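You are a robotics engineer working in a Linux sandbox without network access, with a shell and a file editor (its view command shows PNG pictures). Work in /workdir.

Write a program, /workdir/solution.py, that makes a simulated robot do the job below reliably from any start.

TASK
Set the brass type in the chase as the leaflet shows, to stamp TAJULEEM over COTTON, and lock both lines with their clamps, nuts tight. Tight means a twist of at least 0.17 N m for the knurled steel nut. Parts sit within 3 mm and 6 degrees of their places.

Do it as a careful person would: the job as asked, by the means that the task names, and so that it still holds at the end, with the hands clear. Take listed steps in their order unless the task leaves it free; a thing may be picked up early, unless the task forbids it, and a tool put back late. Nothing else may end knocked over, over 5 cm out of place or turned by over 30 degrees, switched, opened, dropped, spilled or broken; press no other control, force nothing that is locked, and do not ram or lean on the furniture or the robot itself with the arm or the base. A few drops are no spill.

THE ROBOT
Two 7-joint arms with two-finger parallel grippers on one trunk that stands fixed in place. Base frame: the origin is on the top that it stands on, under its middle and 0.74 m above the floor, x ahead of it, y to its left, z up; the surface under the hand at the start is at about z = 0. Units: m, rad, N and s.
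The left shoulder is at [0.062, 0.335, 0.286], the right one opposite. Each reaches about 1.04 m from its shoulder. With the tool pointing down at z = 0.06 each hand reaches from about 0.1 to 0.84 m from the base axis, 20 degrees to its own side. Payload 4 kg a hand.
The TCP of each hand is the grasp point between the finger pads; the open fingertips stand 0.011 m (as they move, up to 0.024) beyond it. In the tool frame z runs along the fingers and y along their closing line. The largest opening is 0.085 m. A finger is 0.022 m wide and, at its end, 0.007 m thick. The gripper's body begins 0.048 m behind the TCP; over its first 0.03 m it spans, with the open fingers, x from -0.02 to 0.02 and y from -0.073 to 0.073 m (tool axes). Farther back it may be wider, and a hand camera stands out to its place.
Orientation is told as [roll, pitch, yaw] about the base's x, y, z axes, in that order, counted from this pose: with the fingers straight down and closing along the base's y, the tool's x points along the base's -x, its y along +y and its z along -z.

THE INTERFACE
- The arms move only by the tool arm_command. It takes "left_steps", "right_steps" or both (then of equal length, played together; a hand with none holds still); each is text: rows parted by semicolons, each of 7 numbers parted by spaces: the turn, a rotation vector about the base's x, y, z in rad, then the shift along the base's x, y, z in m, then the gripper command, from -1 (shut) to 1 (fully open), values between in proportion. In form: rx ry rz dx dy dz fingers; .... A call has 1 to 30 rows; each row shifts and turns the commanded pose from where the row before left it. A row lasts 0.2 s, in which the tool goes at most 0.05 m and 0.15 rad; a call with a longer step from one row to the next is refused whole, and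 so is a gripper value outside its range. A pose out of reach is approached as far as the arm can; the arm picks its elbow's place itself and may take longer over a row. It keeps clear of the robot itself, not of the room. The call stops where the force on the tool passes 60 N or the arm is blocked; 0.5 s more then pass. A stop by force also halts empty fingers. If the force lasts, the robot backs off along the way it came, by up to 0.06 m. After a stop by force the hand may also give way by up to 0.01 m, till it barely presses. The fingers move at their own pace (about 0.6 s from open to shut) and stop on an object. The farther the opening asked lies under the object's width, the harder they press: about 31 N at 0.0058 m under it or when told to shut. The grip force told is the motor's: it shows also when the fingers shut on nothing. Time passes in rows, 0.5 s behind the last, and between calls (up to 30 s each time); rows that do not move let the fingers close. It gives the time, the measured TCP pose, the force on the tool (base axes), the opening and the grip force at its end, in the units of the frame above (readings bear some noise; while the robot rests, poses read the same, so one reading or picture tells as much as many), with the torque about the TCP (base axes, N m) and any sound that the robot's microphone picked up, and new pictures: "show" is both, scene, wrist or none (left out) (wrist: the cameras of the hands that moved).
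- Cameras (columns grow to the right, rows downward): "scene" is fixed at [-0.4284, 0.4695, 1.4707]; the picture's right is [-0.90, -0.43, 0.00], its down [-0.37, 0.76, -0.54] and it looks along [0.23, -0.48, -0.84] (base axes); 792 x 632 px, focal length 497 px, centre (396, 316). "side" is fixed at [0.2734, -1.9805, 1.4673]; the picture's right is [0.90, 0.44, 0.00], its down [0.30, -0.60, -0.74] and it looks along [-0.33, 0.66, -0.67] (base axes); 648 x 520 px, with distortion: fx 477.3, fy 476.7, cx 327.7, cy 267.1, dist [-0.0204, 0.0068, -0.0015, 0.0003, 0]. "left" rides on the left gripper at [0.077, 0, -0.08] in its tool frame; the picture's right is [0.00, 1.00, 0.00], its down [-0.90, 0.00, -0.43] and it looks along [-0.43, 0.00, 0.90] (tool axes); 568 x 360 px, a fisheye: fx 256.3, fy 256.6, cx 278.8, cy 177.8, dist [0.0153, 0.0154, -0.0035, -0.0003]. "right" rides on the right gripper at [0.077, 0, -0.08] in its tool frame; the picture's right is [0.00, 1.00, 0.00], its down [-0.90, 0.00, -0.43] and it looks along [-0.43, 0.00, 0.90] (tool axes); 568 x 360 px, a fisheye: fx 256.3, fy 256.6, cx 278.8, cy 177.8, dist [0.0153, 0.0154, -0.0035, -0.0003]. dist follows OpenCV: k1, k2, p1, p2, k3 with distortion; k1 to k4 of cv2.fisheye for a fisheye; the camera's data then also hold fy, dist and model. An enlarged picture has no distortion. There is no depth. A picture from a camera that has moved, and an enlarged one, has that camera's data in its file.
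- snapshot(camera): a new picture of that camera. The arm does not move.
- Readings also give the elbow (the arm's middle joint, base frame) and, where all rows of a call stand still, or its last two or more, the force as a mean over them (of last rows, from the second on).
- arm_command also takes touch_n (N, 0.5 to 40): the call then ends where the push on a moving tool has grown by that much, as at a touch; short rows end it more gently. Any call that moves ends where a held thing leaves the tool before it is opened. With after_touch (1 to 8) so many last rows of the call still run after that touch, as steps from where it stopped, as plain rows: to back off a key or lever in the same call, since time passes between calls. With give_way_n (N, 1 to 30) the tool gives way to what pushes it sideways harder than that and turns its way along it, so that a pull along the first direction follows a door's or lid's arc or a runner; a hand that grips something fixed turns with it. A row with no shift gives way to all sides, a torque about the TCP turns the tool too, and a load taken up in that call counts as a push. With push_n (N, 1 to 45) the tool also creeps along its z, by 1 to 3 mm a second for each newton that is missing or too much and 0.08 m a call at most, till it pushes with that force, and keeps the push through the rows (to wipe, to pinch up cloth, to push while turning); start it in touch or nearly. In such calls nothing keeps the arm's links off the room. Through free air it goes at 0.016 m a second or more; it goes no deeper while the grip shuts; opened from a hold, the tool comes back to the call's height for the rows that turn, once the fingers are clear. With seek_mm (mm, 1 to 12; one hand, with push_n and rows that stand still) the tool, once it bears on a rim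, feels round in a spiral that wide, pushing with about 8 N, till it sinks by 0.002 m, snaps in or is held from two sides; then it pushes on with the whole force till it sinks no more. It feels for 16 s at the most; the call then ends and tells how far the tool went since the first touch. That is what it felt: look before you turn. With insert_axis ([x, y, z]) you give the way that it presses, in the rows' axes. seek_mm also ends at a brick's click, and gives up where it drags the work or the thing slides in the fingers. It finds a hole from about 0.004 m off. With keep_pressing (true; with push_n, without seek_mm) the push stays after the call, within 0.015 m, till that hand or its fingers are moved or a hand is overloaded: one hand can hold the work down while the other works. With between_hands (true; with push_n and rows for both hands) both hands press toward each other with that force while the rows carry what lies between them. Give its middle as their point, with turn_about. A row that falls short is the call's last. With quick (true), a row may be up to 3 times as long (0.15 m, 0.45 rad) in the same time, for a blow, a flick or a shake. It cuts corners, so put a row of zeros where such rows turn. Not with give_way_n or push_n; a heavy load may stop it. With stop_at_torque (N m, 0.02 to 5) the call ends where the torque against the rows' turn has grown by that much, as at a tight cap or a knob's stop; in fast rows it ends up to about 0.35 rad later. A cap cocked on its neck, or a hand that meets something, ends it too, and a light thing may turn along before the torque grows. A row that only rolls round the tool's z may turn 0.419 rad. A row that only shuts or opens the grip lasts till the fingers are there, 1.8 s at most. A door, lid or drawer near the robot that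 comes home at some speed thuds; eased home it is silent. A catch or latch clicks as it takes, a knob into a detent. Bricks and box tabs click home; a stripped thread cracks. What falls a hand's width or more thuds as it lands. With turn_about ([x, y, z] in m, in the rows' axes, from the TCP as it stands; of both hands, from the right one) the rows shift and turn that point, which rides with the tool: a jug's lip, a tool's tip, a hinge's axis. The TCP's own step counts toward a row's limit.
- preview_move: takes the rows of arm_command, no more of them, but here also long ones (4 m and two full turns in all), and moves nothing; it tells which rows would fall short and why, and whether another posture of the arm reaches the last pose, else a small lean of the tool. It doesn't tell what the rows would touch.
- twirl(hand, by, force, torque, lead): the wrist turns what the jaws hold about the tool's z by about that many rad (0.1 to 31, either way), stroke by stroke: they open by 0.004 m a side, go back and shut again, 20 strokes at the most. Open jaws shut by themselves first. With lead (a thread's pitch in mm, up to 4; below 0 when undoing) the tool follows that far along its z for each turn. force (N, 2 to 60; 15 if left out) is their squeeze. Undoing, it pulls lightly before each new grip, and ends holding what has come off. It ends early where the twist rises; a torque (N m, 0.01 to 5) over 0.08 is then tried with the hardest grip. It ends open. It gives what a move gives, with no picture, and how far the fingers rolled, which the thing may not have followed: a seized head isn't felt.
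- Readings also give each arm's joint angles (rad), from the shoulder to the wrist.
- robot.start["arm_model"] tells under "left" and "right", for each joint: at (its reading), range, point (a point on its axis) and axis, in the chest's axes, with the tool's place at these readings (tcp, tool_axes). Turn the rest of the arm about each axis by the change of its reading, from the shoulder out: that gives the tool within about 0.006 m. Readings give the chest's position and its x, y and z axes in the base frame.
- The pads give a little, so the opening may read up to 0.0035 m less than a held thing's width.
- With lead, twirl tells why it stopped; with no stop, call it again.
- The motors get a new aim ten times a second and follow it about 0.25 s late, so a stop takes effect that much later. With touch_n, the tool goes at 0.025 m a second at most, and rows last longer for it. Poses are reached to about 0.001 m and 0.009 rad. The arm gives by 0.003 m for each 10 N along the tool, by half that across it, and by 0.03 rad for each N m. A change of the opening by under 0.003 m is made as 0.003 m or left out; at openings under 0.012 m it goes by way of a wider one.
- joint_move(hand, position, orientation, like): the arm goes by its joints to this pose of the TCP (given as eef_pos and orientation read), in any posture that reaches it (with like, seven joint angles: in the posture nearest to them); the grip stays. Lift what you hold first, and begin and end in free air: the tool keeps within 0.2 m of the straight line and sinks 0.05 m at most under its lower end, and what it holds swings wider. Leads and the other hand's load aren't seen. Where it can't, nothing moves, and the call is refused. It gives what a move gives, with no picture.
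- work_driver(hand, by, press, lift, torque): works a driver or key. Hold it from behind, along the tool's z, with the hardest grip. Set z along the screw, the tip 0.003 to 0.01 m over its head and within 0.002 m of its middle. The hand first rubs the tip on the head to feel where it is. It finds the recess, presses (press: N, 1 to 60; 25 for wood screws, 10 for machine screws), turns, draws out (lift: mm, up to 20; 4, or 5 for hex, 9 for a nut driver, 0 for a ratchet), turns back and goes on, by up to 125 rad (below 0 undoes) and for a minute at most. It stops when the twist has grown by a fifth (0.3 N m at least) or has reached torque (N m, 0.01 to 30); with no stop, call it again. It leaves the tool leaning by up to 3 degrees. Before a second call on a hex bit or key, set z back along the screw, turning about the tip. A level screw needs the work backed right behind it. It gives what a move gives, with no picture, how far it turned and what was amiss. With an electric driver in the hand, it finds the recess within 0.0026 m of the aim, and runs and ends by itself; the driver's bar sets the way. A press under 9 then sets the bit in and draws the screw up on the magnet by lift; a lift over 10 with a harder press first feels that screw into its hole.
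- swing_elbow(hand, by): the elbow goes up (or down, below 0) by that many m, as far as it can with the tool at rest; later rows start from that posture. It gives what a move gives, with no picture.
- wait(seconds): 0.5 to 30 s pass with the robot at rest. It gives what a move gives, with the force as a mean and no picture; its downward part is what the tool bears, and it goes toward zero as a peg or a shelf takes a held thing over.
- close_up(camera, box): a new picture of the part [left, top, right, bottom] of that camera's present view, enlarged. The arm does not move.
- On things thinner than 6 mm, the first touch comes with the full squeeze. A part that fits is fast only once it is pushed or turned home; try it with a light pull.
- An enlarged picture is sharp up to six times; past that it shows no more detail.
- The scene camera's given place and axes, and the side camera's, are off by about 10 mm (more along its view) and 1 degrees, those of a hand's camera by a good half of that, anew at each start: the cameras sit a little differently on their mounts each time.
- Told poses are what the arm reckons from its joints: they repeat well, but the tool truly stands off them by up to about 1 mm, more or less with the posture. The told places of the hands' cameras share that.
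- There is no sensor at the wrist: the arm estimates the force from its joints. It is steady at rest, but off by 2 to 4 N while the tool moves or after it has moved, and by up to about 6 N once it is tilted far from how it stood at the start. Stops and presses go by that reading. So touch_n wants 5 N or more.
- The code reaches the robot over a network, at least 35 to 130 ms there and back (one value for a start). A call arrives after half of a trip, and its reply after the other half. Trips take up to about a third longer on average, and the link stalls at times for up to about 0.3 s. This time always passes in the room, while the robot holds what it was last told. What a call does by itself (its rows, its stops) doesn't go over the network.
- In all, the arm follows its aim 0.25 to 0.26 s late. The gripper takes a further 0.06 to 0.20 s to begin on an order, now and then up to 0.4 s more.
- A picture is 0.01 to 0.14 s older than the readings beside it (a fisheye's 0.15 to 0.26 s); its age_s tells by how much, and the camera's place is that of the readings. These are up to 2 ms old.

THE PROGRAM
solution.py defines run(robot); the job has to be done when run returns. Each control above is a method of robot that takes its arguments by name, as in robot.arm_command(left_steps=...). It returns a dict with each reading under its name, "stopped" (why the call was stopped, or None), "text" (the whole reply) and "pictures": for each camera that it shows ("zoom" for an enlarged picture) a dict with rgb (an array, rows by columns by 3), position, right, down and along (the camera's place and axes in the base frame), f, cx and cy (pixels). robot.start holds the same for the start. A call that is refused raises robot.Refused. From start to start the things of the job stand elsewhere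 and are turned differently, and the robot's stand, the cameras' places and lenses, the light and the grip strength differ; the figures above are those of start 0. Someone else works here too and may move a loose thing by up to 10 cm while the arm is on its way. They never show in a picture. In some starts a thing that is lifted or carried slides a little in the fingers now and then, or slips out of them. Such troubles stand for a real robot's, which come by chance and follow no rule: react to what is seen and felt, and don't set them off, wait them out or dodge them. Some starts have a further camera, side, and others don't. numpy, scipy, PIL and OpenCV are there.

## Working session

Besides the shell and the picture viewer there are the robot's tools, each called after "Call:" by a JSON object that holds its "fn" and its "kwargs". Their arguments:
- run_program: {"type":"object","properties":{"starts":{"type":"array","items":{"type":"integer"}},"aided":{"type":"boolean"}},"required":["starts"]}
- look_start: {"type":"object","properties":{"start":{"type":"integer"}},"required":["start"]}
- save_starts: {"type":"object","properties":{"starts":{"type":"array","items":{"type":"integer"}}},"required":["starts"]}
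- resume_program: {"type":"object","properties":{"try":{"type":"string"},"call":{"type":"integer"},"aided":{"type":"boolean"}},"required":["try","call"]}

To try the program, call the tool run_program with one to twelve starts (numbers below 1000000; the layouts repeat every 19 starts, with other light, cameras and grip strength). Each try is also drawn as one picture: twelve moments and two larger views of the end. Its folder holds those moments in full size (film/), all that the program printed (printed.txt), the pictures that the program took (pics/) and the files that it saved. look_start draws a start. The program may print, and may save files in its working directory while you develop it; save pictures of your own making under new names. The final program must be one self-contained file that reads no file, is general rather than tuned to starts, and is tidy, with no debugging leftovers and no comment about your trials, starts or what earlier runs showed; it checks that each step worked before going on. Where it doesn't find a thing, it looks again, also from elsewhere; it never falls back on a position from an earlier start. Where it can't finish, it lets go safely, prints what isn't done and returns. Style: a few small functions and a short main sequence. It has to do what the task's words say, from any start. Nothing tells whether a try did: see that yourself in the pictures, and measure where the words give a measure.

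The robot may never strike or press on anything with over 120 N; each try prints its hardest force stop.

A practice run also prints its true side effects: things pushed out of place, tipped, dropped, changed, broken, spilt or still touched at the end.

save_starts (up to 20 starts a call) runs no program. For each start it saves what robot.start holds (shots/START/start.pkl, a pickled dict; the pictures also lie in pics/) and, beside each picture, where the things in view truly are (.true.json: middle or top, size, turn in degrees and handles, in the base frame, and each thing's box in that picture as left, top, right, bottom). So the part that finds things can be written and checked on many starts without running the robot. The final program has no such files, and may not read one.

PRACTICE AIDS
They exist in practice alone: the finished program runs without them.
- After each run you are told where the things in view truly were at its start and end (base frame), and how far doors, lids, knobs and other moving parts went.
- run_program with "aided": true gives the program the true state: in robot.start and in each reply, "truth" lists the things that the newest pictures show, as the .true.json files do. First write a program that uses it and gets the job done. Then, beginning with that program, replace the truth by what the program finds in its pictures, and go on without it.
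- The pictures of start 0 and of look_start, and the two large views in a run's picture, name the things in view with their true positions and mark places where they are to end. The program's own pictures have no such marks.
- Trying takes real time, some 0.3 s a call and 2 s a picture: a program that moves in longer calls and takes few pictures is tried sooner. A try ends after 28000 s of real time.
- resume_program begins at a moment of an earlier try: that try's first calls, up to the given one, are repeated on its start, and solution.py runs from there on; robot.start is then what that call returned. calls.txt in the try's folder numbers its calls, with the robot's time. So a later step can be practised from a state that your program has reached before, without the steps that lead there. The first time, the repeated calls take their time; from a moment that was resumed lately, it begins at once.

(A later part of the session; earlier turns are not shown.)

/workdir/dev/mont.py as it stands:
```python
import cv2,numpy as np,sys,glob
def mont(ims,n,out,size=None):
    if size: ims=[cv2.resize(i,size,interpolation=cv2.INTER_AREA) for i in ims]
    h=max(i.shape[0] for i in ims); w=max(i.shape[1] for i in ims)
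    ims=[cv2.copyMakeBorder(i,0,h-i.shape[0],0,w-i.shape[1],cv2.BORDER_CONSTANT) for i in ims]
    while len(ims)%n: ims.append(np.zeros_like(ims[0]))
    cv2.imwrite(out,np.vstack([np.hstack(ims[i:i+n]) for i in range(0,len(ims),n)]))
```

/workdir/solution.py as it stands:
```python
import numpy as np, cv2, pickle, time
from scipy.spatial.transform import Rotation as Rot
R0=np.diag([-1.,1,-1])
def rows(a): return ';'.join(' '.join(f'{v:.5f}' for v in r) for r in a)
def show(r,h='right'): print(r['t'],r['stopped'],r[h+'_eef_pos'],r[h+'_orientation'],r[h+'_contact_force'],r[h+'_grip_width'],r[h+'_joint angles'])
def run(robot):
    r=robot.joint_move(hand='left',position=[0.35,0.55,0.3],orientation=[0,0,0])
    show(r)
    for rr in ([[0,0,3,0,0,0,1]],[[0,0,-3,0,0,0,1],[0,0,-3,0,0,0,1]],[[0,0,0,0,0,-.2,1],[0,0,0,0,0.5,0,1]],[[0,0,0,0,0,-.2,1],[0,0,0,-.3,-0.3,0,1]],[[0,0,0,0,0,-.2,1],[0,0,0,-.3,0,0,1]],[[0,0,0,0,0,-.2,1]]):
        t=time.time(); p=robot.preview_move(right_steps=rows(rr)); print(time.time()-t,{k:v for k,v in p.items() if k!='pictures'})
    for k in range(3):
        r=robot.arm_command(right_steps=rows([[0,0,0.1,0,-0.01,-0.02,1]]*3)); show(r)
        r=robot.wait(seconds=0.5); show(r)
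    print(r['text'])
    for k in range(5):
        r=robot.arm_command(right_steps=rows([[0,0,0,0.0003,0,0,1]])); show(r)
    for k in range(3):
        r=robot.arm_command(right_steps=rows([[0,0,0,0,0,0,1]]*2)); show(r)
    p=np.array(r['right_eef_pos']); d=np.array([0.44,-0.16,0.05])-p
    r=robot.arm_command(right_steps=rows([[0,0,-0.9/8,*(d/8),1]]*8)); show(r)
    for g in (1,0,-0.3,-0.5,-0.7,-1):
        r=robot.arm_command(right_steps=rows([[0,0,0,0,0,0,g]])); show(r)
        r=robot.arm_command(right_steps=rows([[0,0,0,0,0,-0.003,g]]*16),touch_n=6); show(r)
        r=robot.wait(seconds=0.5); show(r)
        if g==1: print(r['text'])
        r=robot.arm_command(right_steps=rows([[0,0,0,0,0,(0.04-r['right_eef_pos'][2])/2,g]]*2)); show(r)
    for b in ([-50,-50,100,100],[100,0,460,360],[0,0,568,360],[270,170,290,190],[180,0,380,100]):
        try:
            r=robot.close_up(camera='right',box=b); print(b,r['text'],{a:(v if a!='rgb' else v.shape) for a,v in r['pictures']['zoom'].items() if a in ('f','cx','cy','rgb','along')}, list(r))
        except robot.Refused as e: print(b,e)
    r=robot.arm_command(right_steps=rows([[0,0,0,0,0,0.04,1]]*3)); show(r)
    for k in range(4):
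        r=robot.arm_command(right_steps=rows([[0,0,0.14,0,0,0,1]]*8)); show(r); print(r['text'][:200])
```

View /workdir/m1.png

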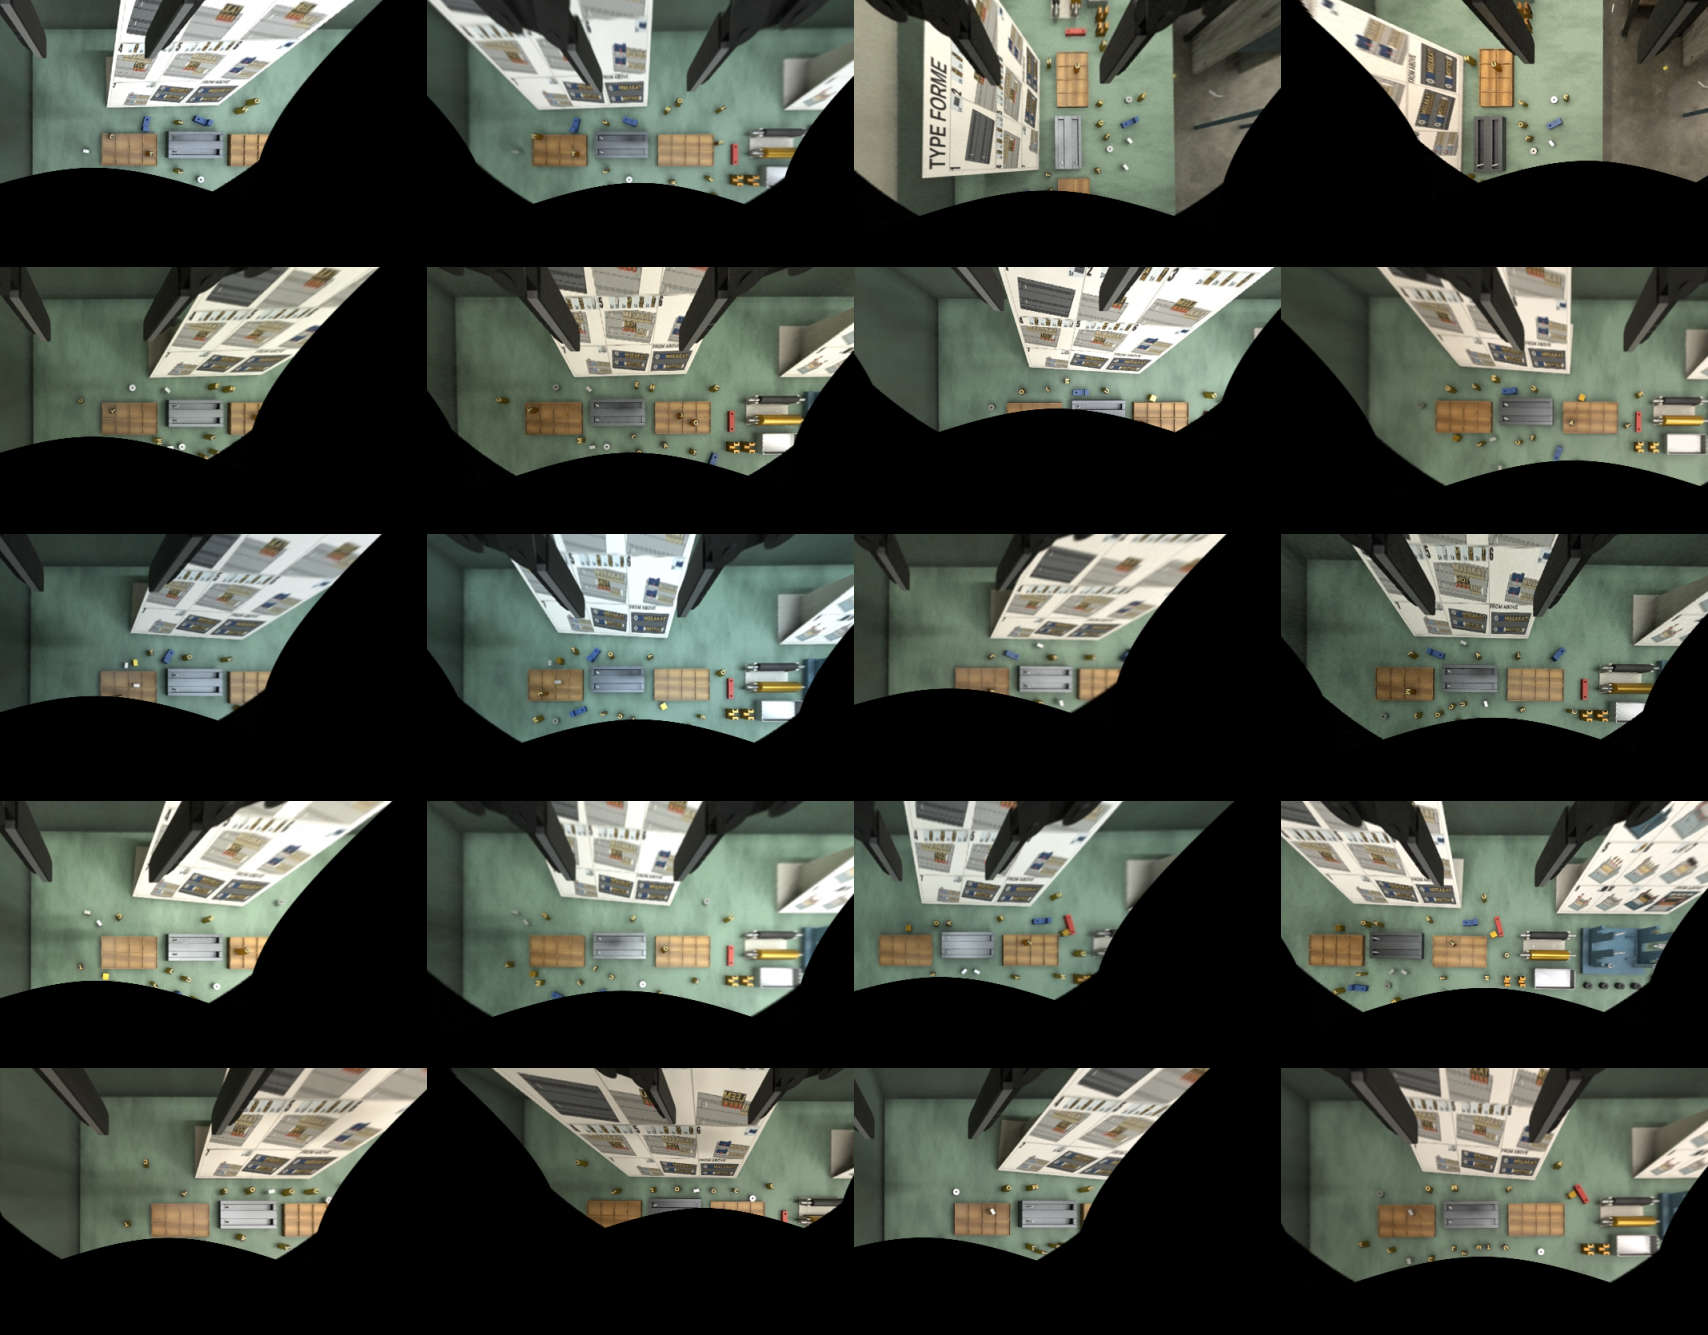

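```bash
cd /workdir; cat > src/a_base.py <<'E'
"""Sets two lines of brass type in a chase and locks them with clamps and nuts."""
import itertools

import cv2
import numpy as np
from scipy.optimize import least_squares
from scipy.spatial.transform import Rotation

MM = 0.001
EX, EY, EZ = np.eye(3)
inv, norm = np.linalg.inv, np.linalg.norm


class Trouble(Exception):
    """A step did not work out; the message says how."""


# ---------------------------------------------------------------- geometry

def frame(place=(0, 0, 0), turn=(0, 0, 0)):
    pose = np.eye(4)
    pose[:3, :3] = Rotation.from_rotvec(turn).as_matrix()
    pose[:3, 3] = place
    return pose


def moved(pose, points):
    return np.asarray(points) @ pose[:3, :3].T + pose[:3, 3]


def turn_of(pose):
    return Rotation.from_matrix(pose[:3, :3]).as_rotvec()


def yaw_of(pose):
    return np.arctan2(pose[1, 0] - pose[0, 1], pose[0, 0] + pose[1, 1])


def wrapped(angle):
    return (angle + np.pi) % (2 * np.pi) - np.pi


def grid(*axes):
    return np.stack(np.meshgrid(*axes, indexing='ij'), -1).reshape(-1, len(axes))


def crosses(start, ends, boxes):
    """Tells for each end whether the line to it passes through one of the boxes."""
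    t = (boxes[:, :, None] - start) / (ends - start + 1e-12)
    enter, leave = t.min(1).max(-1), t.max(1).min(-1)
    return ((enter < leave) & (enter < 1) & (leave > 0)).any(0)


DOWN = frame(turn=np.pi * EY)
E
cat > src/c_arm.py <<'E'


# ---------------------------------------------------------------- arms

UPPER_ARM, FOREARM, HAND = 0.42, 0.314, 0.31
LENS = np.array([0.077, 0, -0.08])
WIDEST = 0.085


def tip_reach(opening):
    """How far the fingertips stand beyond the TCP."""
    return np.interp(opening, [0.021, 0.03, 0.042, 0.06, WIDEST], [0.0243, 0.0236, 0.0223, 0.0188, 0.0107])


def finger_boxes(opening):
    y, z = opening / 2, tip_reach(opening)
    side = np.array([[[-0.011, y, z - 0.04], [0.011, y + 0.008, z]],
                     [[-0.018, y + 0.004, -0.06], [0.018, max(y + 0.03, 0.06), z - 0.036]]])
    return np.concatenate([side, np.sort(side * [1, -1, 1], axis=1)])


def lean_and_yaw(pose):
    axis = np.cross(-EZ, pose[:3, 2])
    lean = axis / (norm(axis) + 1e-12) * np.arccos(np.clip(-pose[2, 2], -1, 1))
    return lean, yaw_of(frame(turn=-lean) @ pose @ DOWN)


class Arm:
    def __init__(self, robot, name):
        self.robot, self.name = robot, name
        model = robot.start['arm_model'][name]
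        self.shoulder = np.add(robot.start['chest position'], model['point'][1])
        self.roll_sign = -np.sign(np.dot(model['axis'][6], model['tool_axes'][2]))
        self.camera_fix = np.eye(4)
        self.grip = WIDEST
        self.read(robot.start)

    def read(self, reply):
        name = self.name
        turn = Rotation.from_euler('xyz', reply[name + '_orientation']).as_rotvec()
        self.pose = frame(reply[name + '_eef_pos'], turn) @ DOWN
        self.opening = reply[name + '_grip_width']
        self.force = np.array(reply[name + '_contact_force'])
        self.roll = self.roll_sign * reply[name + '_joint angles'][6]
        return reply

    def posture(self, poses):
        """Stretch of the arm, bend of the wrist and roll of the hand, with the elbow up."""
        z, y = poses[..., :3, 2], poses[..., :3, 1]
        out = poses[..., :3, 3] - HAND * z - self.shoulder
        stretch, radius = norm(out, axis=-1), norm(out[..., :2], axis=-1)
        cosine = (stretch ** 2 + FOREARM ** 2 - UPPER_ARM ** 2) / (2 * stretch * FOREARM)
        slope = np.arctan2(out[..., 2], radius) - np.arccos(np.clip(cosine, -1, 1))
        forearm = out * [1, 1, 0] * (np.cos(slope) / radius)[..., None] + np.sin(slope)[..., None] * EZ
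        hinge = np.cross(z, forearm)
        bend = np.arccos(np.clip((z * forearm).sum(-1), -1, 1))
        return stretch, bend, np.arctan2((np.cross(y, hinge) * z).sum(-1), (y * hinge).sum(-1))

    def strain(self, poses):
        """Near 0 for easy poses, 1 and more for poses out of reach."""
        stretch, bend, roll = self.posture(poses)
        return np.max([np.abs((stretch - 0.487) / 0.225) ** 6, np.abs((bend - 1.1) / 0.88) ** 6,
                       np.abs(roll / 3.0) ** 8], axis=0)

    def way(self, start, goal, winding=0):
        """Poses from start to goal that keep the wrist away from the shoulder."""
        s = np.linspace(0, 1, 80)[:, None]
        (lean0, yaw0), (lean1, yaw1) = lean_and_yaw(start), lean_and_yaw(goal)
        yaw = yaw0 + s * (wrapped(yaw1 - yaw0) + 2 * np.pi * winding)
        poses = np.tile(DOWN, (len(s), 1, 1))
        turns = Rotation.from_rotvec(lean0 + s * (lean1 - lean0)) * Rotation.from_rotvec(yaw * EZ)
        poses[:, :3, :3] = turns.as_matrix() @ DOWN[:3, :3]
        line = start[:3, 3] + s * (goal[:3, 3] - start[:3, 3])
        out = (line - HAND * poses[:, :3, 2] - self.shoulder) * [1, 1, 0]
        radius = norm(out, axis=1, keepdims=True)
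        least = radius[0] + s * (radius[-1] - radius[0])
        poses[:, :3, 3] = line + out * np.maximum(np.minimum(least, 0.29) / radius - 1, 0)
        return poses

    def wound_way(self, start, goal, roll):
        """The way to goal on which the last joint stays clear of its ends, and its strain."""
        best = None
        for winding in (0, -1, 1):
            poses = self.way(start, goal, winding)
            rolls = np.unwrap(self.posture(poses)[2])
            rolls += 2 * np.pi * np.round((roll - rolls[0]) / (2 * np.pi))
            if best is None or abs(rolls[-1]) < best[0]:
                best = abs(rolls[-1]), poses
        return best[1]

    def rows(self, poses, pace):
        """Cuts a path that begins at the present pose into rows that the arm accepts."""
        poses = np.concatenate([[self.pose], poses])
        turns = Rotation.from_matrix(poses[:, :3, :3])
        steps = np.c_[(turns[1:] * turns[:-1].inv()).as_rotvec(), np.diff(poses[:, :3, 3], axis=0)]
        length = np.maximum(norm(steps[:, :3], axis=1) / 0.135, norm(steps[:, 3:], axis=1) / pace)
        along = np.r_[0, np.cumsum(length + 1e-9)]
        cuts = np.linspace(0, along[-1], int(along[-1]) + 2)
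        places = np.array([np.interp(cuts, along, p) for p in poses[:, :3, 3].T]).T
        turns = Slerp(along, turns)(cuts)
        return np.c_[(turns[1:] * turns[:-1].inv()).as_rotvec(), np.diff(places, axis=0)]

    def text(self, rows):
        fingers = np.clip(2 * self.grip / WIDEST - 1, -1, 1)
        return {self.name + '_steps': ';'.join(' '.join(f'{v:.5f}' for v in (*row, fingers)) for row in rows)}

    def follow(self, poses, pace=0.045, rest=1, **options):
        """Moves along the poses; tells why it stopped short, if it did."""
        rows = np.r_[self.rows(poses, pace), np.zeros((rest, 6))]
        for first in range(0, len(rows), 30):
            reply = self.read(self.robot.arm_command(**self.text(rows[first:first + 30]), **options))
            if reply['stopped']:
                return reply['stopped']
        return None

    def set_grip(self, opening):
        self.grip = opening
        self.read(self.robot.arm_command(**self.text(np.zeros((1, 6)))))

    def view(self, point=None, radius=0.0):
        """A picture from the hand: all of it, or enlarged round a point."""
        if point is None:
            return View(self, self.robot.snapshot(camera=self.name)['pictures'][self.name])
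        lens = self.robot.start['pictures'][self.name]
        start = Rotation.from_euler('xyz', self.robot.start[self.name + '_orientation']).as_rotvec()
        mount = inv(frame(self.robot.start[self.name + '_eef_pos'], start) @ DOWN) @ camera_pose(lens)
        local = moved(inv(self.pose @ mount @ self.camera_fix), point)
        middle, half = lens_pixels(lens, local), max(lens['f'] * np.arctan(radius / norm(local)), 30)
        size = lens['rgb'].shape[1::-1]
        low, high = np.clip(middle - half, 0, np.subtract(size, 40)), np.clip(middle + half, 40, size)
        reply = self.robot.close_up(camera=self.name, box=[int(v) for v in (*low, *high)])
        return View(self, reply['pictures']['zoom'])
E
sed -i 's/import Rotation$/import Rotation, Slerp/' src/a_base.py
cat > src/d_view.py <<'E'


# ---------------------------------------------------------------- pictures

def camera_pose(picture):
    pose = frame(picture['position'])
    pose[:3, :3] = Rotation.from_matrix(np.c_[picture['right'], picture['down'], picture['along']]).as_matrix()
    return pose


def lens_pixels(picture, local):
    """Where points, given in the camera's frame, show in the picture."""
    if picture.get('model') == 'fisheye':
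        side = np.hypot(local[..., :1], local[..., 1:2]) + 1e-9
        angle = np.arctan2(side, local[..., 2:])
        scale = angle * (1 + sum(k * angle ** (2 * i + 2) for i, k in enumerate(picture['dist']))) / side
    else:
        scale = 1 / np.maximum(local[..., 2:], 1e-4)
    return local[..., :2] * scale * [picture['f'], picture.get('fy', picture['f'])] + [picture['cx'], picture['cy']]


def sampled(image, pixels, mode=cv2.INTER_LINEAR):
    flat = np.clip(pixels.reshape(-1, 2), -9, 9999).astype(np.float32)
    padded = np.resize(flat, (len(flat) // 1024 + 1, 1024, 2))
    values = cv2.remap(image, padded, None, mode).reshape(-1, *image.shape[2:])
    return values[:len(flat)].reshape(pixels.shape[:-1] + image.shape[2:])


class View:
    def __init__(self, arm, picture):
        self.arm, self.picture, self.told = arm, picture, camera_pose(picture)
        self.tool, self.fingers = arm.pose, finger_boxes(arm.opening)
        rgb = cv2.GaussianBlur(picture['rgb'].astype(np.float32), (0, 0), 0.8)
        self.image = np.log(rgb + 10)
        red, green, blue = cv2.split(self.image)
        greenish = (green - red > 0.08) & (green - blue > -0.03) & (green > 3.7)
        if greenish.mean() > 0.03:
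            arm.bench_colour = np.median(self.image[greenish], axis=0)
        red, green, blue = cv2.split(self.image - getattr(arm, 'bench_colour', np.float32([4.5, 4.8, 4.6])))
        self.light, self.red, self.blue = green, red - green, blue - green

    @property
    def pose(self):
        return self.told @ self.arm.camera_fix

    def pixels(self, points):
        return lens_pixels(self.picture, moved(inv(self.pose), points))

    def at(self, image, points):
        return sampled(image, self.pixels(points))


def plan_points(pose, half_x, half_y, step):
    """Points of a pose's xy plane, as rows and columns."""
    xs, ys = (np.arange(-round(half / step), round(half / step) + 1) * step for half in (half_x, half_y))
    return moved(pose, grid(ys, xs, [0.0])[:, [1, 0, 2]]).reshape(len(ys), len(xs), 3)
E
cat > dev/build.sh <<'E'
#!/bin/bash
# usage: build.sh [tail]  -> core.py (clean) and solution.py (clean + dev tail)
cd /workdir
cat src/*.py > dev/core.py
if [ -n "$1" ]; then cat dev/core.py dev/logger.py dev/$1 > solution.py; else cp dev/core.py solution.py; fi
python3 -m py_compile solution.py && wc -l dev/core.py
E
chmod +x dev/build.sh
cat > dev/logger.py <<'E'


import pickle as _pickle, time as _time
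class Logged:
    """dev only: records every call and reply"""
    def __init__(self, robot):
        self._r = robot; self.start = robot.start; self.Refused = robot.Refused
        self._f = open('log.pkl', 'wb'); self.n = 0; self.truth = robot.start.get('truth')
        self._put('start', {}, robot.start)
    def _put(self, name, kw, reply):
        if isinstance(reply, dict):
            reply = dict(reply)
            reply['pictures'] = {c: {**p, 'rgb': cv2.imencode('.png', p['rgb'])[1]} for c, p in reply.get('pictures', {}).items()}
        _pickle.dump((name, kw, reply), self._f); self._f.flush()
    def note(self, *what): _pickle.dump(('note', {}, what), self._f); self._f.flush()
    def __getattr__(self, name):
        def call(**kw):
            self.n += 1
            try: reply = getattr(self._r, name)(**kw)
            except self.Refused as e:
                self._put(name, kw, str(e)); raise
            self._put(name, kw, reply); self.last = reply
            if reply.get('truth'): self.truth = reply['truth']
            return reply
        return call
E
cat > dev/t2.py <<'E'
import sys; sys.path.insert(0,'dev')
from mont import *
from core import *
import pickle, types
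ims=[]
for i in range(10):
    s=pickle.load(open(f'shots/{i}/start.pkl','rb'))
    rb=types.SimpleNamespace(start=s)
    for h in ('left','right'):
        a=Arm(rb,h); v=View(a,s['pictures'][h])
        P=plan_points(frame([.4,0,.017]),.5,.8,.002)
        m=v.at(((v.red>0.08)&(v.blue>0.12)&(v.red+v.blue>0.25)&(v.blue-v.red<0.4)).astype('f4'),P)>0.5
        m=cv2.morphologyEx(m.astype('u1'),cv2.MORPH_CLOSE,np.ones((3,3)))
        m=cv2.morphologyEx(m,cv2.MORPH_OPEN,np.ones((15,15)))
        out=[]
        for c in cv2.findContours(m,cv2.RETR_EXTERNAL,cv2.CHAIN_APPROX_SIMPLE)[0]:
            (x,y),(w,hh),an=cv2.minAreaRect(c)
            if abs(max(w,hh)-100)<15 and abs(min(w,hh)-52)<10: out.append((P[int(y),int(x)].round(3).tolist(),round(w),round(hh),round(an)))
        print(i,h,a.bench_colour.round(2),np.round(a.posture(a.pose),2),a.roll,out)
        ims.append(np.clip(np.dstack([v.blue*200+128,v.light*0+128,v.red*200+128]),0,255).astype('u1'))
mont(ims[:12],3,'m1.png')
E
dev/build.sh; python3 dev/t2.py
```

```text
242 dev/core.py
0 left [4.69 4.87 4.76] [0.53 1.35 2.84] 2.519 [([0.358, 0.074, 0.017], 97, 48, 89)]
0 right [4.79 4.97 4.87] [0.55 1.27 2.31] 2.325 [([0.356, 0.07, 0.017], 94, 46, 90)]
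1 left [4.89 5.02 4.86] [ 0.54  1.43 -2.45] -2.391 [([0.364, 0.0, 0.017], 46, 95, 90)]
1 right [5.08 5.17 4.99] [ 0.5   1.25 -3.11] -2.672 []
2 left [4.49 4.66 4.46] [0.51 1.3  2.83] 2.541 [([0.352, 0.074, 0.017], 98, 48, 90), ([0.814, -0.114, 0.017], 54, 97, 1)]
2 right [4.62 4.77 4.59] [0.58 1.4  2.28] 2.313 [([0.354, 0.084, 0.017], 96, 47, 90)]
3 left [4.7  4.85 4.7 ] [ 0.66  1.57 -2.59] -2.498 []
3 right [4.83 4.95 4.79] [0.47 1.4  3.02] 2.297 [([0.356, -0.124, 0.017], 93, 46, 90)]
4 left [4.36 4.58 4.47] [0.55 1.39 2.89] 2.698 [([0.346, 0.076, 0.017], 48, 97, 0)]
4 right [4.72 4.95 4.88] [0.57 1.38 2.31] 2.328 [([0.354, 0.082, 0.017], 93, 46, 90)]
5 left [4.57 4.72 4.55] [0.56 1.4  2.9 ] 2.501 [([0.358, 0.088, 0.017], 94, 46, 90)]
5 right [4.61 4.77 4.62] [0.56 1.31 2.31] 2.32 [([0.356, 0.09, 0.017], 96, 48, 90)]
6 left [4.79 4.94 4.76] [0.47 1.25 2.84] 2.635 [([0.352, 0.076, 0.017], 97, 48, 90)]
6 right [4.85 5.03 4.88] [0.63 1.57 2.22] 2.238 [([0.354, 0.076, 0.017], 93, 45, 90)]
7 left [4.63 4.82 4.68] [0.49 1.27 2.75] 2.615 [([0.36, 0.376, 0.017], 95, 46, 90)]
7 right [4.86 5.   4.85] [0.59 1.45 2.27] 2.29 []
8 left [4.61 4.74 4.56] [ 0.5   1.23 -2.72] -2.538 [([0.35, -0.126, 0.017], 50, 102, 0)]
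8 right [4.73 4.86 4.69] [0.56 1.25 2.95] 2.534 []
9 left [4.66 4.8  4.65] [0.53 1.31 2.64] 2.464 [([0.352, 0.078, 0.017], 47, 97, 0), ([0.856, -0.184, 0.017], 94, 44, 90)]
9 right [4.69 4.81 4.65] [0.61 1.52 2.26] 2.293 [([0.35, 0.088, 0.017], 98, 48, 90)]
```

View /workdir/m1.png

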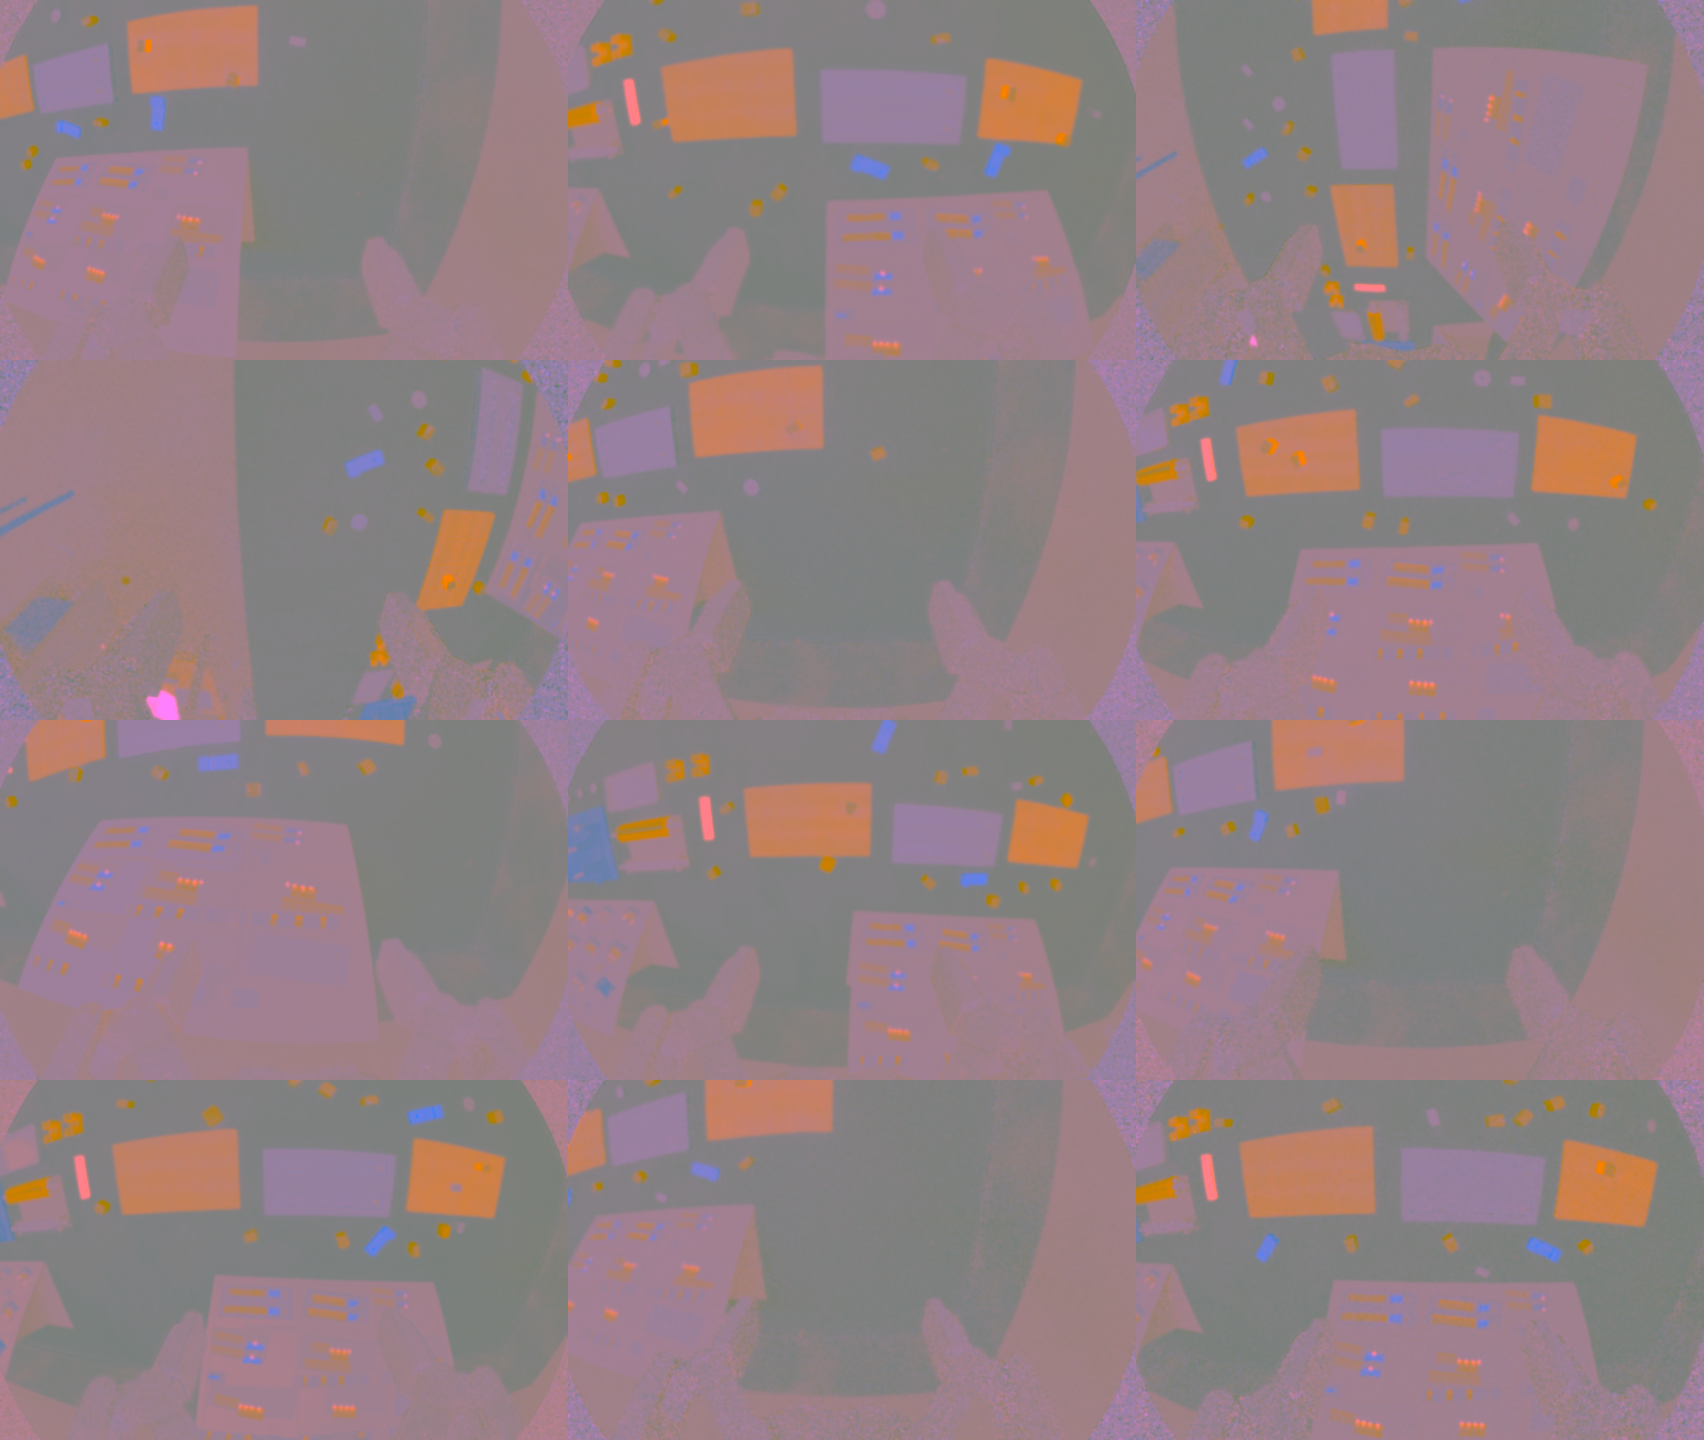

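```bash
cd /workdir; cat > dev/collect.py <<'E'


def chase_guess(view):
    points = plan_points(frame([0.4, 0, 0.017]), 0.5, 0.8, 2 * MM)
    red, blue = view.at(view.red, points), view.at(view.blue, points)
    grey = ((red > 0.08) & (blue > 0.12) & (blue - red < 0.4)).astype(np.uint8)
    grey = cv2.morphologyEx(cv2.morphologyEx(grey, cv2.MORPH_CLOSE, np.ones((3, 3))), cv2.MORPH_OPEN, np.ones((15, 15)))
    for c in cv2.findContours(grey, cv2.RETR_EXTERNAL, cv2.CHAIN_APPROX_SIMPLE)[0]:
        (x, y), (w, h), angle = cv2.minAreaRect(c)
        if abs(max(w, h) - 98) < 12 and abs(min(w, h) - 49) < 8:
            pose = frame(points[round(y), round(x)] * [1, 1, 0], np.radians(angle + 90 * (h > w)) * EZ)
            ring = moved(pose, grid([-.08, -.04, 0, .04, .08], [-.068, .068], [0]))
            if (np.hypot(view.at(view.red, ring), view.at(view.blue, ring)) < 0.15).mean() > 0.5:
                return pose

def park(arm):
    up = arm.pose.copy(); up[2, 3] = max(up[2, 3], 0.33)
    goal = frame(arm.shoulder * [1, 1, 0] + [0.5, 0, 0.66], -0.8 * EY) @ frame(turn=np.pi * EZ) @ DOWN
    why = arm.follow(np.concatenate([arm.way(arm.pose, up), arm.wound_way(up, goal, arm.roll)]))
    arm.parked = True
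    print('park', arm.name, why, np.round(arm.pose[:3, 3], 3), arm.robot.last[arm.name + '_elbow'], round(arm.roll, 2))

def travel(arms, arm, goal):
    for other in arms:
        if other is not arm and not getattr(other, 'parked', False): park(other)
    a, b = arm.pose.copy(), goal.copy()
    b[2, 3] = max(b[2, 3], 0.33 if getattr(arm, 'parked', False) else 0.1); a[2, 3] = max(a[2, 3], 0.1)
    arm.parked = False
    why = arm.follow(np.concatenate([arm.way(arm.pose, a), arm.wound_way(a, b, arm.roll), arm.way(b, goal)]))
    err = inv(goal) @ arm.pose
    if why or norm(err[:3, 3]) > 0.002 or norm(turn_of(err)) > 0.02:
        print('travel', arm.name, why, np.round(err[:3, 3], 4), np.round(turn_of(err), 3), np.round(goal[:3, 3], 3), arm.robot.last[arm.name + '_joint angles'])

def vantages(point, distance, leans=(0.3, 0.55)):
    lean = np.r_[[[0, 0, 0]], [m * np.array([np.cos(a), np.sin(a), 0]) for m in leans for a in np.arange(8) * np.pi / 4]]
    index = grid(np.arange(len(lean)), np.arange(12) * np.pi / 6, [0, 0.22, 0.44])
    R = (Rotation.from_rotvec(lean[index[:, 0].astype(int)]) * Rotation.from_rotvec(index[:, 1:2] * EZ)).as_matrix() @ DOWN[:3, :3]
    ray = np.einsum('nij,nj->ni', R, np.c_[-np.sin(index[:, 2]), 0 * index[:, 2], np.cos(index[:, 2])])
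    poses = np.tile(np.eye(4), (len(R), 1, 1)); poses[:, :3, :3] = R
    poses[:, :3, 3] = point - distance * ray - R @ LENS
    return poses, ray

def look(arms, point, distance, radius, wish=-EZ, only=None, yaw=None):
    poses, rays = vantages(point, distance)
    best = None
    for arm in only or arms:
        turn = np.arccos(np.clip((np.einsum('nij,ij->n', poses[:, :3, :3], arm.pose[:3, :3]) - 1) / 2, -1, 1))
        if yaw is not None:
            turn = 10 * np.array([abs(wrapped(lean_and_yaw(p)[1] - yaw)) for p in poses])
        strain = arm.strain(poses)
        cost = 2 * norm(rays - wish, axis=1) + 0.5 * strain + 9 * (strain > 1) + np.arccos(-poses[:, 2, 2].clip(-1, 1)) + 0.08 * turn + 0.3 * getattr(arm, 'parked', False)
        cost += 9 * (poses[:, 2, 3] < 0.075)
        k = cost.argmin()
        if best is None or cost[k] < best[0]: best = cost[k], arm, poses[k]
    if best[0] > 9: print('no vantage', point); return None
    travel(arms, best[1], best[2])
    return best[1].view(point, radius)

def run(robot):
    robot = Logged(robot)
    arms = [Arm(robot, n) for n in ('left', 'right')]
    chase = [c for c in (chase_guess(View(a, robot.start['pictures'][a.name])) for a in arms) if c is not None][0]
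    if chase[0, 1] + chase[1, 1] < 0: chase = chase @ frame(turn=np.pi * EZ)
    robot.note('chase', chase)
    for arm in arms:
        az = np.arctan2(*(chase[:3, 3] - arm.shoulder)[1::-1])
        for k, rel in enumerate((0.8, 2.4, 3.9, 5.5)):
            yaw = az + rel
            wish = np.array([np.cos(yaw) * .22, np.sin(yaw) * .22, -.975])
            if look(arms, moved(chase, [0, 0, .017]), (0.2, 0.28)[k % 2], 0.125, wish, [arm], yaw): robot.note('calib', arm.name)
    for x in (0.39, 0.13, -0.13, -0.39):
        for y in (-0.19, 0.07):
            v = look(arms, moved(chase, [x, y, 0]), 0.38, 0.18)
            if v:
                robot.note('survey', v.arm.name)
                if y > 0: v.arm.view(); robot.note('wide', v.arm.name)
    print('calls', robot.n, robot.last)
E
sed -i "s/print('calls', robot.n, robot.last)/print('calls', robot.n)/" dev/collect.py; dev/build.sh collect.py
```

```text
242 dev/core.py
```

Call:
{"fn": "run_program", "kwargs": {"starts": [1,3,7], "aided": true}}

```text
start 1: the program ran to its end; ended at 57 s after 38 calls; force stops 0; side effects: none; picture: runs/005_start1/film.png
truly, at the start (base frame, m): brass t letter middle [0.263, -0.104, 0.012], turned -68.0 degrees; brass a letter middle [0.733, -0.13, 0.012], turned -79.0 degrees; brass j letter middle [0.192, 0.074, 0.012], turned 24.0 degrees; brass u letter middle [0.643, -0.029, 0.02], turned -76.0 degrees; brass l letter middle [0.388, -0.139, 0.012], turned 62.0 degrees; brass e letter middle [0.515, -0.116, 0.012], turned 152.0 degrees; brass e letter middle [0.535, -0.272, 0.012], turned 68.0 degrees; brass m letter middle [0.095, -0.101, 0.012], turned -169.0 degrees; blue wedge clamp middle [0.173, 0.181, 0.01], turned 109.0 degrees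; blank spacer middle [0.275, -0.205, 0.01], turned 127.0 degrees; brass c letter middle [0.046, -0.137, 0.012], turned 147.0 degrees; brass o letter middle [0.438, -0.115, 0.012], turned 144.0 degrees; brass t letter middle [0.161, -0.097, 0.011], turned 6.0 degrees; brass t letter middle [0.249, 0.081, 0.012], turned -10.0 degrees; brass o letter middle [0.131, -0.189, 0.012], turned -163.0 degrees; brass n letter middle [0.669, 0.074, 0.012], turned 91.0 degrees
truly, at the end (base frame, m): brass t letter middle [0.263, -0.104, 0.012], turned -68.0 degrees; brass a letter middle [0.733, -0.13, 0.012], turned -79.0 degrees; brass j letter middle [0.192, 0.074, 0.012], turned 24.0 degrees; brass u letter middle [0.643, -0.029, 0.02], turned -76.0 degrees; brass l letter middle [0.388, -0.139, 0.012], turned 62.0 degrees; brass e letter middle [0.515, -0.116, 0.012], turned 152.0 degrees; brass e letter middle [0.535, -0.272, 0.012], turned 68.0 degrees; brass m letter middle [0.095, -0.101, 0.012], turned -169.0 degrees; blue wedge clamp middle [0.173, 0.181, 0.01], turned 109.0 degrees; blank spacer middle [0.275, -0.205, 0.01], turned 127.0 degrees; brass c letter middle [0.046, -0.137, 0.012], turned 147.0 degrees; brass o letter middle [0.438, -0.115, 0.012], turned 144.0 degrees; brass t letter middle [0.161, -0.097, 0.011], turned 6.0 degrees; brass t letter middle [0.249, 0.081, 0.012], turned -10.0 degrees; brass o letter middle [0.131, -0.189, 0.012], turned -163.0 degrees; brass n letter middle [0.669, 0.074, 0.012], turned 91.0 degrees
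park right None [ 0.563 -0.333  0.659] [0.076, -0.3249, 0.7059] 0.04
park left None [0.562 0.336 0.66 ] [0.0752, 0.3221, 0.7061] -0.08
travel right None [-0.0564  0.0915  0.0002] [-0.003 -0.003  0.   ] [-0.093  0.032  0.3  ] [1.072, 0.051, -1.068, 1.862, 0.042, 1.26, -1.63]
calls 38

start 3: the program ran to its end; ended at 71 s after 40 calls; force stops 0; side effects: none; picture: runs/005_start3/film.png
truly, at the start (base frame, m): brass t letter middle [0.257, -0.143, 0.012], turned -104.0 degrees; brass a letter middle [0.313, -0.288, 0.02], turned -105.0 degrees; brass j letter middle [0.447, 0.068, 0.012], turned -71.0 degrees; brass u letter middle [0.44, -0.148, 0.012], turned -36.0 degrees; brass l letter middle [0.234, 0.05, 0.012], turned -148.0 degrees; brass e letter middle [0.161, -0.314, 0.012], turned 116.0 degrees; brass e letter middle [0.411, -0.327, 0.007], turned -34.0 degrees; brass m letter middle [0.476, -0.002, 0.012], turned -180.0 degrees; blue wedge clamp middle [0.197, -0.238, 0.01], turned -21.0 degrees; blank spacer middle [0.252, 0.003, 0.01], turned 16.0 degrees; brass c letter middle [0.24, -0.091, 0.012], turned -171.0 degrees; brass o letter middle [0.093, -0.432, 0.012], turned 117.0 degrees; brass t letter middle [0.255, 0.145, 0.007], turned -32.0 degrees; brass t letter middle [0.306, -0.498, 0.012], turned 33.0 degrees; brass o letter middle [0.438, 0.164, 0.012], turned 128.0 degrees; brass n letter middle [0.422, -0.542, 0.012], turned -64.0 degrees
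truly, at the end (base frame, m): brass t letter middle [0.257, -0.143, 0.012], turned -104.0 degrees; brass a letter middle [0.313, -0.288, 0.02], turned -105.0 degrees; brass j letter middle [0.447, 0.068, 0.012], turned -71.0 degrees; brass u letter middle [0.44, -0.148, 0.012], turned -36.0 degrees; brass l letter middle [0.234, 0.05, 0.012], turned -148.0 degrees; brass e letter middle [0.161, -0.314, 0.012], turned 116.0 degrees; brass e letter middle [0.411, -0.327, 0.007], turned -34.0 degrees; brass m letter middle [0.476, -0.002, 0.012], turned -180.0 degrees; blue wedge clamp middle [0.197, -0.238, 0.01], turned -21.0 degrees; blank spacer middle [0.252, 0.003, 0.01], turned 16.0 degrees; brass c letter middle [0.24, -0.091, 0.012], turned -171.0 degrees; brass o letter middle [0.093, -0.432, 0.012], turned 117.0 degrees; brass t letter middle [0.255, 0.145, 0.007], turned -32.0 degrees; brass t letter middle [0.306, -0.498, 0.012], turned 33.0 degrees; brass o letter middle [0.438, 0.164, 0.012], turned 128.0 degrees; brass n letter middle [0.422, -0.542, 0.012], turned -64.0 degrees
park right None [ 0.565 -0.328  0.66 ] [0.0781, -0.314, 0.706] 0.07
park left None [0.562 0.336 0.659] [0.0759, 0.3212, 0.7061] -0.06
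travel right None [0.0002 0.0002 0.0023] [0.005 0.005 0.005] [ 0.233 -0.476  0.3  ] [-0.192, -0.211, 0.401, 2.059, 0.093, 1.276, -2.065]
travel right None [ 0.0015  0.004  -0.0012] [-0.002 -0.     0.014] [0.099 0.228 0.3  ] [1.218, 0.688, -0.618, 0.998, 0.377, 1.555, -1.216]
park right None [ 0.565 -0.326  0.658] [0.076, -0.335, 0.706] -0.0
calls 40

start 7: the program ran to its end; ended at 73 s after 40 calls; force stops 0; side effects: none; picture: runs/005_start7/film.png
truly, at the start (base frame, m): brass t letter middle [0.364, 0.164, 0.02], turned 140.0 degrees; brass a letter middle [0.437, 0.452, 0.012], turned -17.0 degrees; brass j letter middle [0.245, 0.514, 0.012], turned -2.0 degrees; brass u letter middle [0.539, 0.05, 0.012], turned -69.0 degrees; brass l letter middle [0.152, 0.691, 0.012], turned -10.0 degrees; brass e letter middle [0.401, 0.011, 0.007], turned 129.0 degrees; brass e letter middle [0.456, 0.256, 0.012], turned 118.0 degrees; brass m letter middle [0.142, 0.38, 0.012], turned 143.0 degrees; blue wedge clamp middle [0.19, 0.528, 0.01], turned 83.0 degrees; blank spacer middle [0.254, 0.347, 0.01], turned -28.0 degrees; brass c letter middle [0.422, 0.608, 0.007], turned 132.0 degrees; brass o letter middle [0.322, -0.038, 0.012], turned -129.0 degrees; brass t letter middle [0.179, 0.601, 0.012], turned 119.0 degrees; brass t letter middle [0.234, 0.199, 0.012], turned 5.0 degrees; brass o letter middle [0.437, 0.499, 0.012], turned -98.0 degrees; brass n letter middle [0.237, 0.035, 0.012], turned -7.0 degrees
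truly, at the end (base frame, m): brass t letter middle [0.364, 0.164, 0.02], turned 140.0 degrees; brass a letter middle [0.437, 0.452, 0.012], turned -17.0 degrees; brass j letter middle [0.245, 0.514, 0.012], turned -2.0 degrees; brass u letter middle [0.539, 0.05, 0.012], turned -69.0 degrees; brass l letter middle [0.152, 0.691, 0.012], turned -10.0 degrees; brass e letter middle [0.401, 0.011, 0.007], turned 129.0 degrees; brass e letter middle [0.456, 0.256, 0.012], turned 118.0 degrees; brass m letter middle [0.142, 0.38, 0.012], turned 143.0 degrees; blue wedge clamp middle [0.19, 0.528, 0.01], turned 83.0 degrees; blank spacer middle [0.254, 0.347, 0.01], turned -28.0 degrees; brass c letter middle [0.422, 0.608, 0.007], turned 132.0 degrees; brass o letter middle [0.322, -0.038, 0.012], turned -129.0 degrees; brass t letter middle [0.179, 0.601, 0.012], turned 119.0 degrees; brass t letter middle [0.234, 0.199, 0.012], turned 5.0 degrees; brass o letter middle [0.437, 0.499, 0.012], turned -98.0 degrees; brass n letter middle [0.237, 0.035, 0.012], turned -7.0 degrees
park right None [ 0.564 -0.332  0.66 ] [0.077, -0.327, 0.7058] 0.04
travel left None [-0.0011 -0.0007 -0.0021] [-0.002  0.002 -0.002] [0.377 0.405 0.132] [-0.513, 0.333, -0.346, 2.136, 0.173, 0.702, 2.145]
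park left None [0.561 0.336 0.66 ] [0.0741, 0.332, 0.7061] -0.04
travel right None [ 0.0164 -0.0547 -0.2081] [ 0.023  0.018 -0.047] [0.319 0.381 0.13 ] [1.265, 1.054, 0.243, 0.037, -0.073, 1.775, -2.203]
park right None [ 0.564 -0.333  0.661] [0.0769, -0.329, 0.706] 0.03
calls 40
```

```bash
cd /workdir; cat > dev/logs.py <<'E'
import pickle,cv2,types,numpy as np,sys,glob,os
sys.path.insert(0,'/workdir/dev')
from mont import mont
import core
from core import *
def load(d):
    out=[]
    with open(d+'/log.pkl','rb') as f:
        while True:
            try: out.append(pickle.load(f))
            except EOFError: break
    return out
def dec(p): return {**p,'rgb':cv2.imdecode(p['rgb'],-1)} if p['rgb'].ndim<3 else p
def replay(d):
    """returns arms, list of (tag, view), notes"""
    L=load(d); s=L[0][2]; s['pictures']={c:dec(p) for c,p in s['pictures'].items()}
    rb=types.SimpleNamespace(start=s); arms={h:Arm(rb,h) for h in('left','right')}
    views=[['start',View(arms[h],s['pictures'][h])] for h in arms]; notes=[]
    for n,(name,kw,r) in enumerate(L[1:]):
        if name=='note':
            notes.append(r)
            if isinstance(r[0],str) and views[-1][0] is None: views[-1][0]=r[0]; views[-1][1].note=r
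        elif isinstance(r,dict):
            if 'left_eef_pos' in r:
                for a in arms.values(): a.read(r)
            if name in('close_up','snapshot') and kw['camera'] in arms:
                v=View(arms[kw['camera']],dec(list(r['pictures'].values())[0])); v.truth=r.get('truth'); views.append([None,v])
    return arms,views,notes
def bgr(v): return v.picture['rgb'][:,:,::-1].copy()
E
python3 -c "
import sys; sys.path.insert(0,'dev')
from logs import *
a,V,n=replay('runs/005_start3')
print([t for t,v in V])
mont([bgr(v) for t,v in V if t=='survey'],4,'m1.png',(450,450))
mont([bgr(v) for t,v in V if t=='calib'],4,'m2.png',(300,300))
"
```

```text
['start', 'start', 'calib', 'calib', 'calib', 'calib', 'calib', 'calib', 'calib', 'calib', 'survey', 'survey', 'wide', 'survey', 'survey', 'wide', 'survey', 'survey', 'wide', 'survey', 'survey', 'wide']
```

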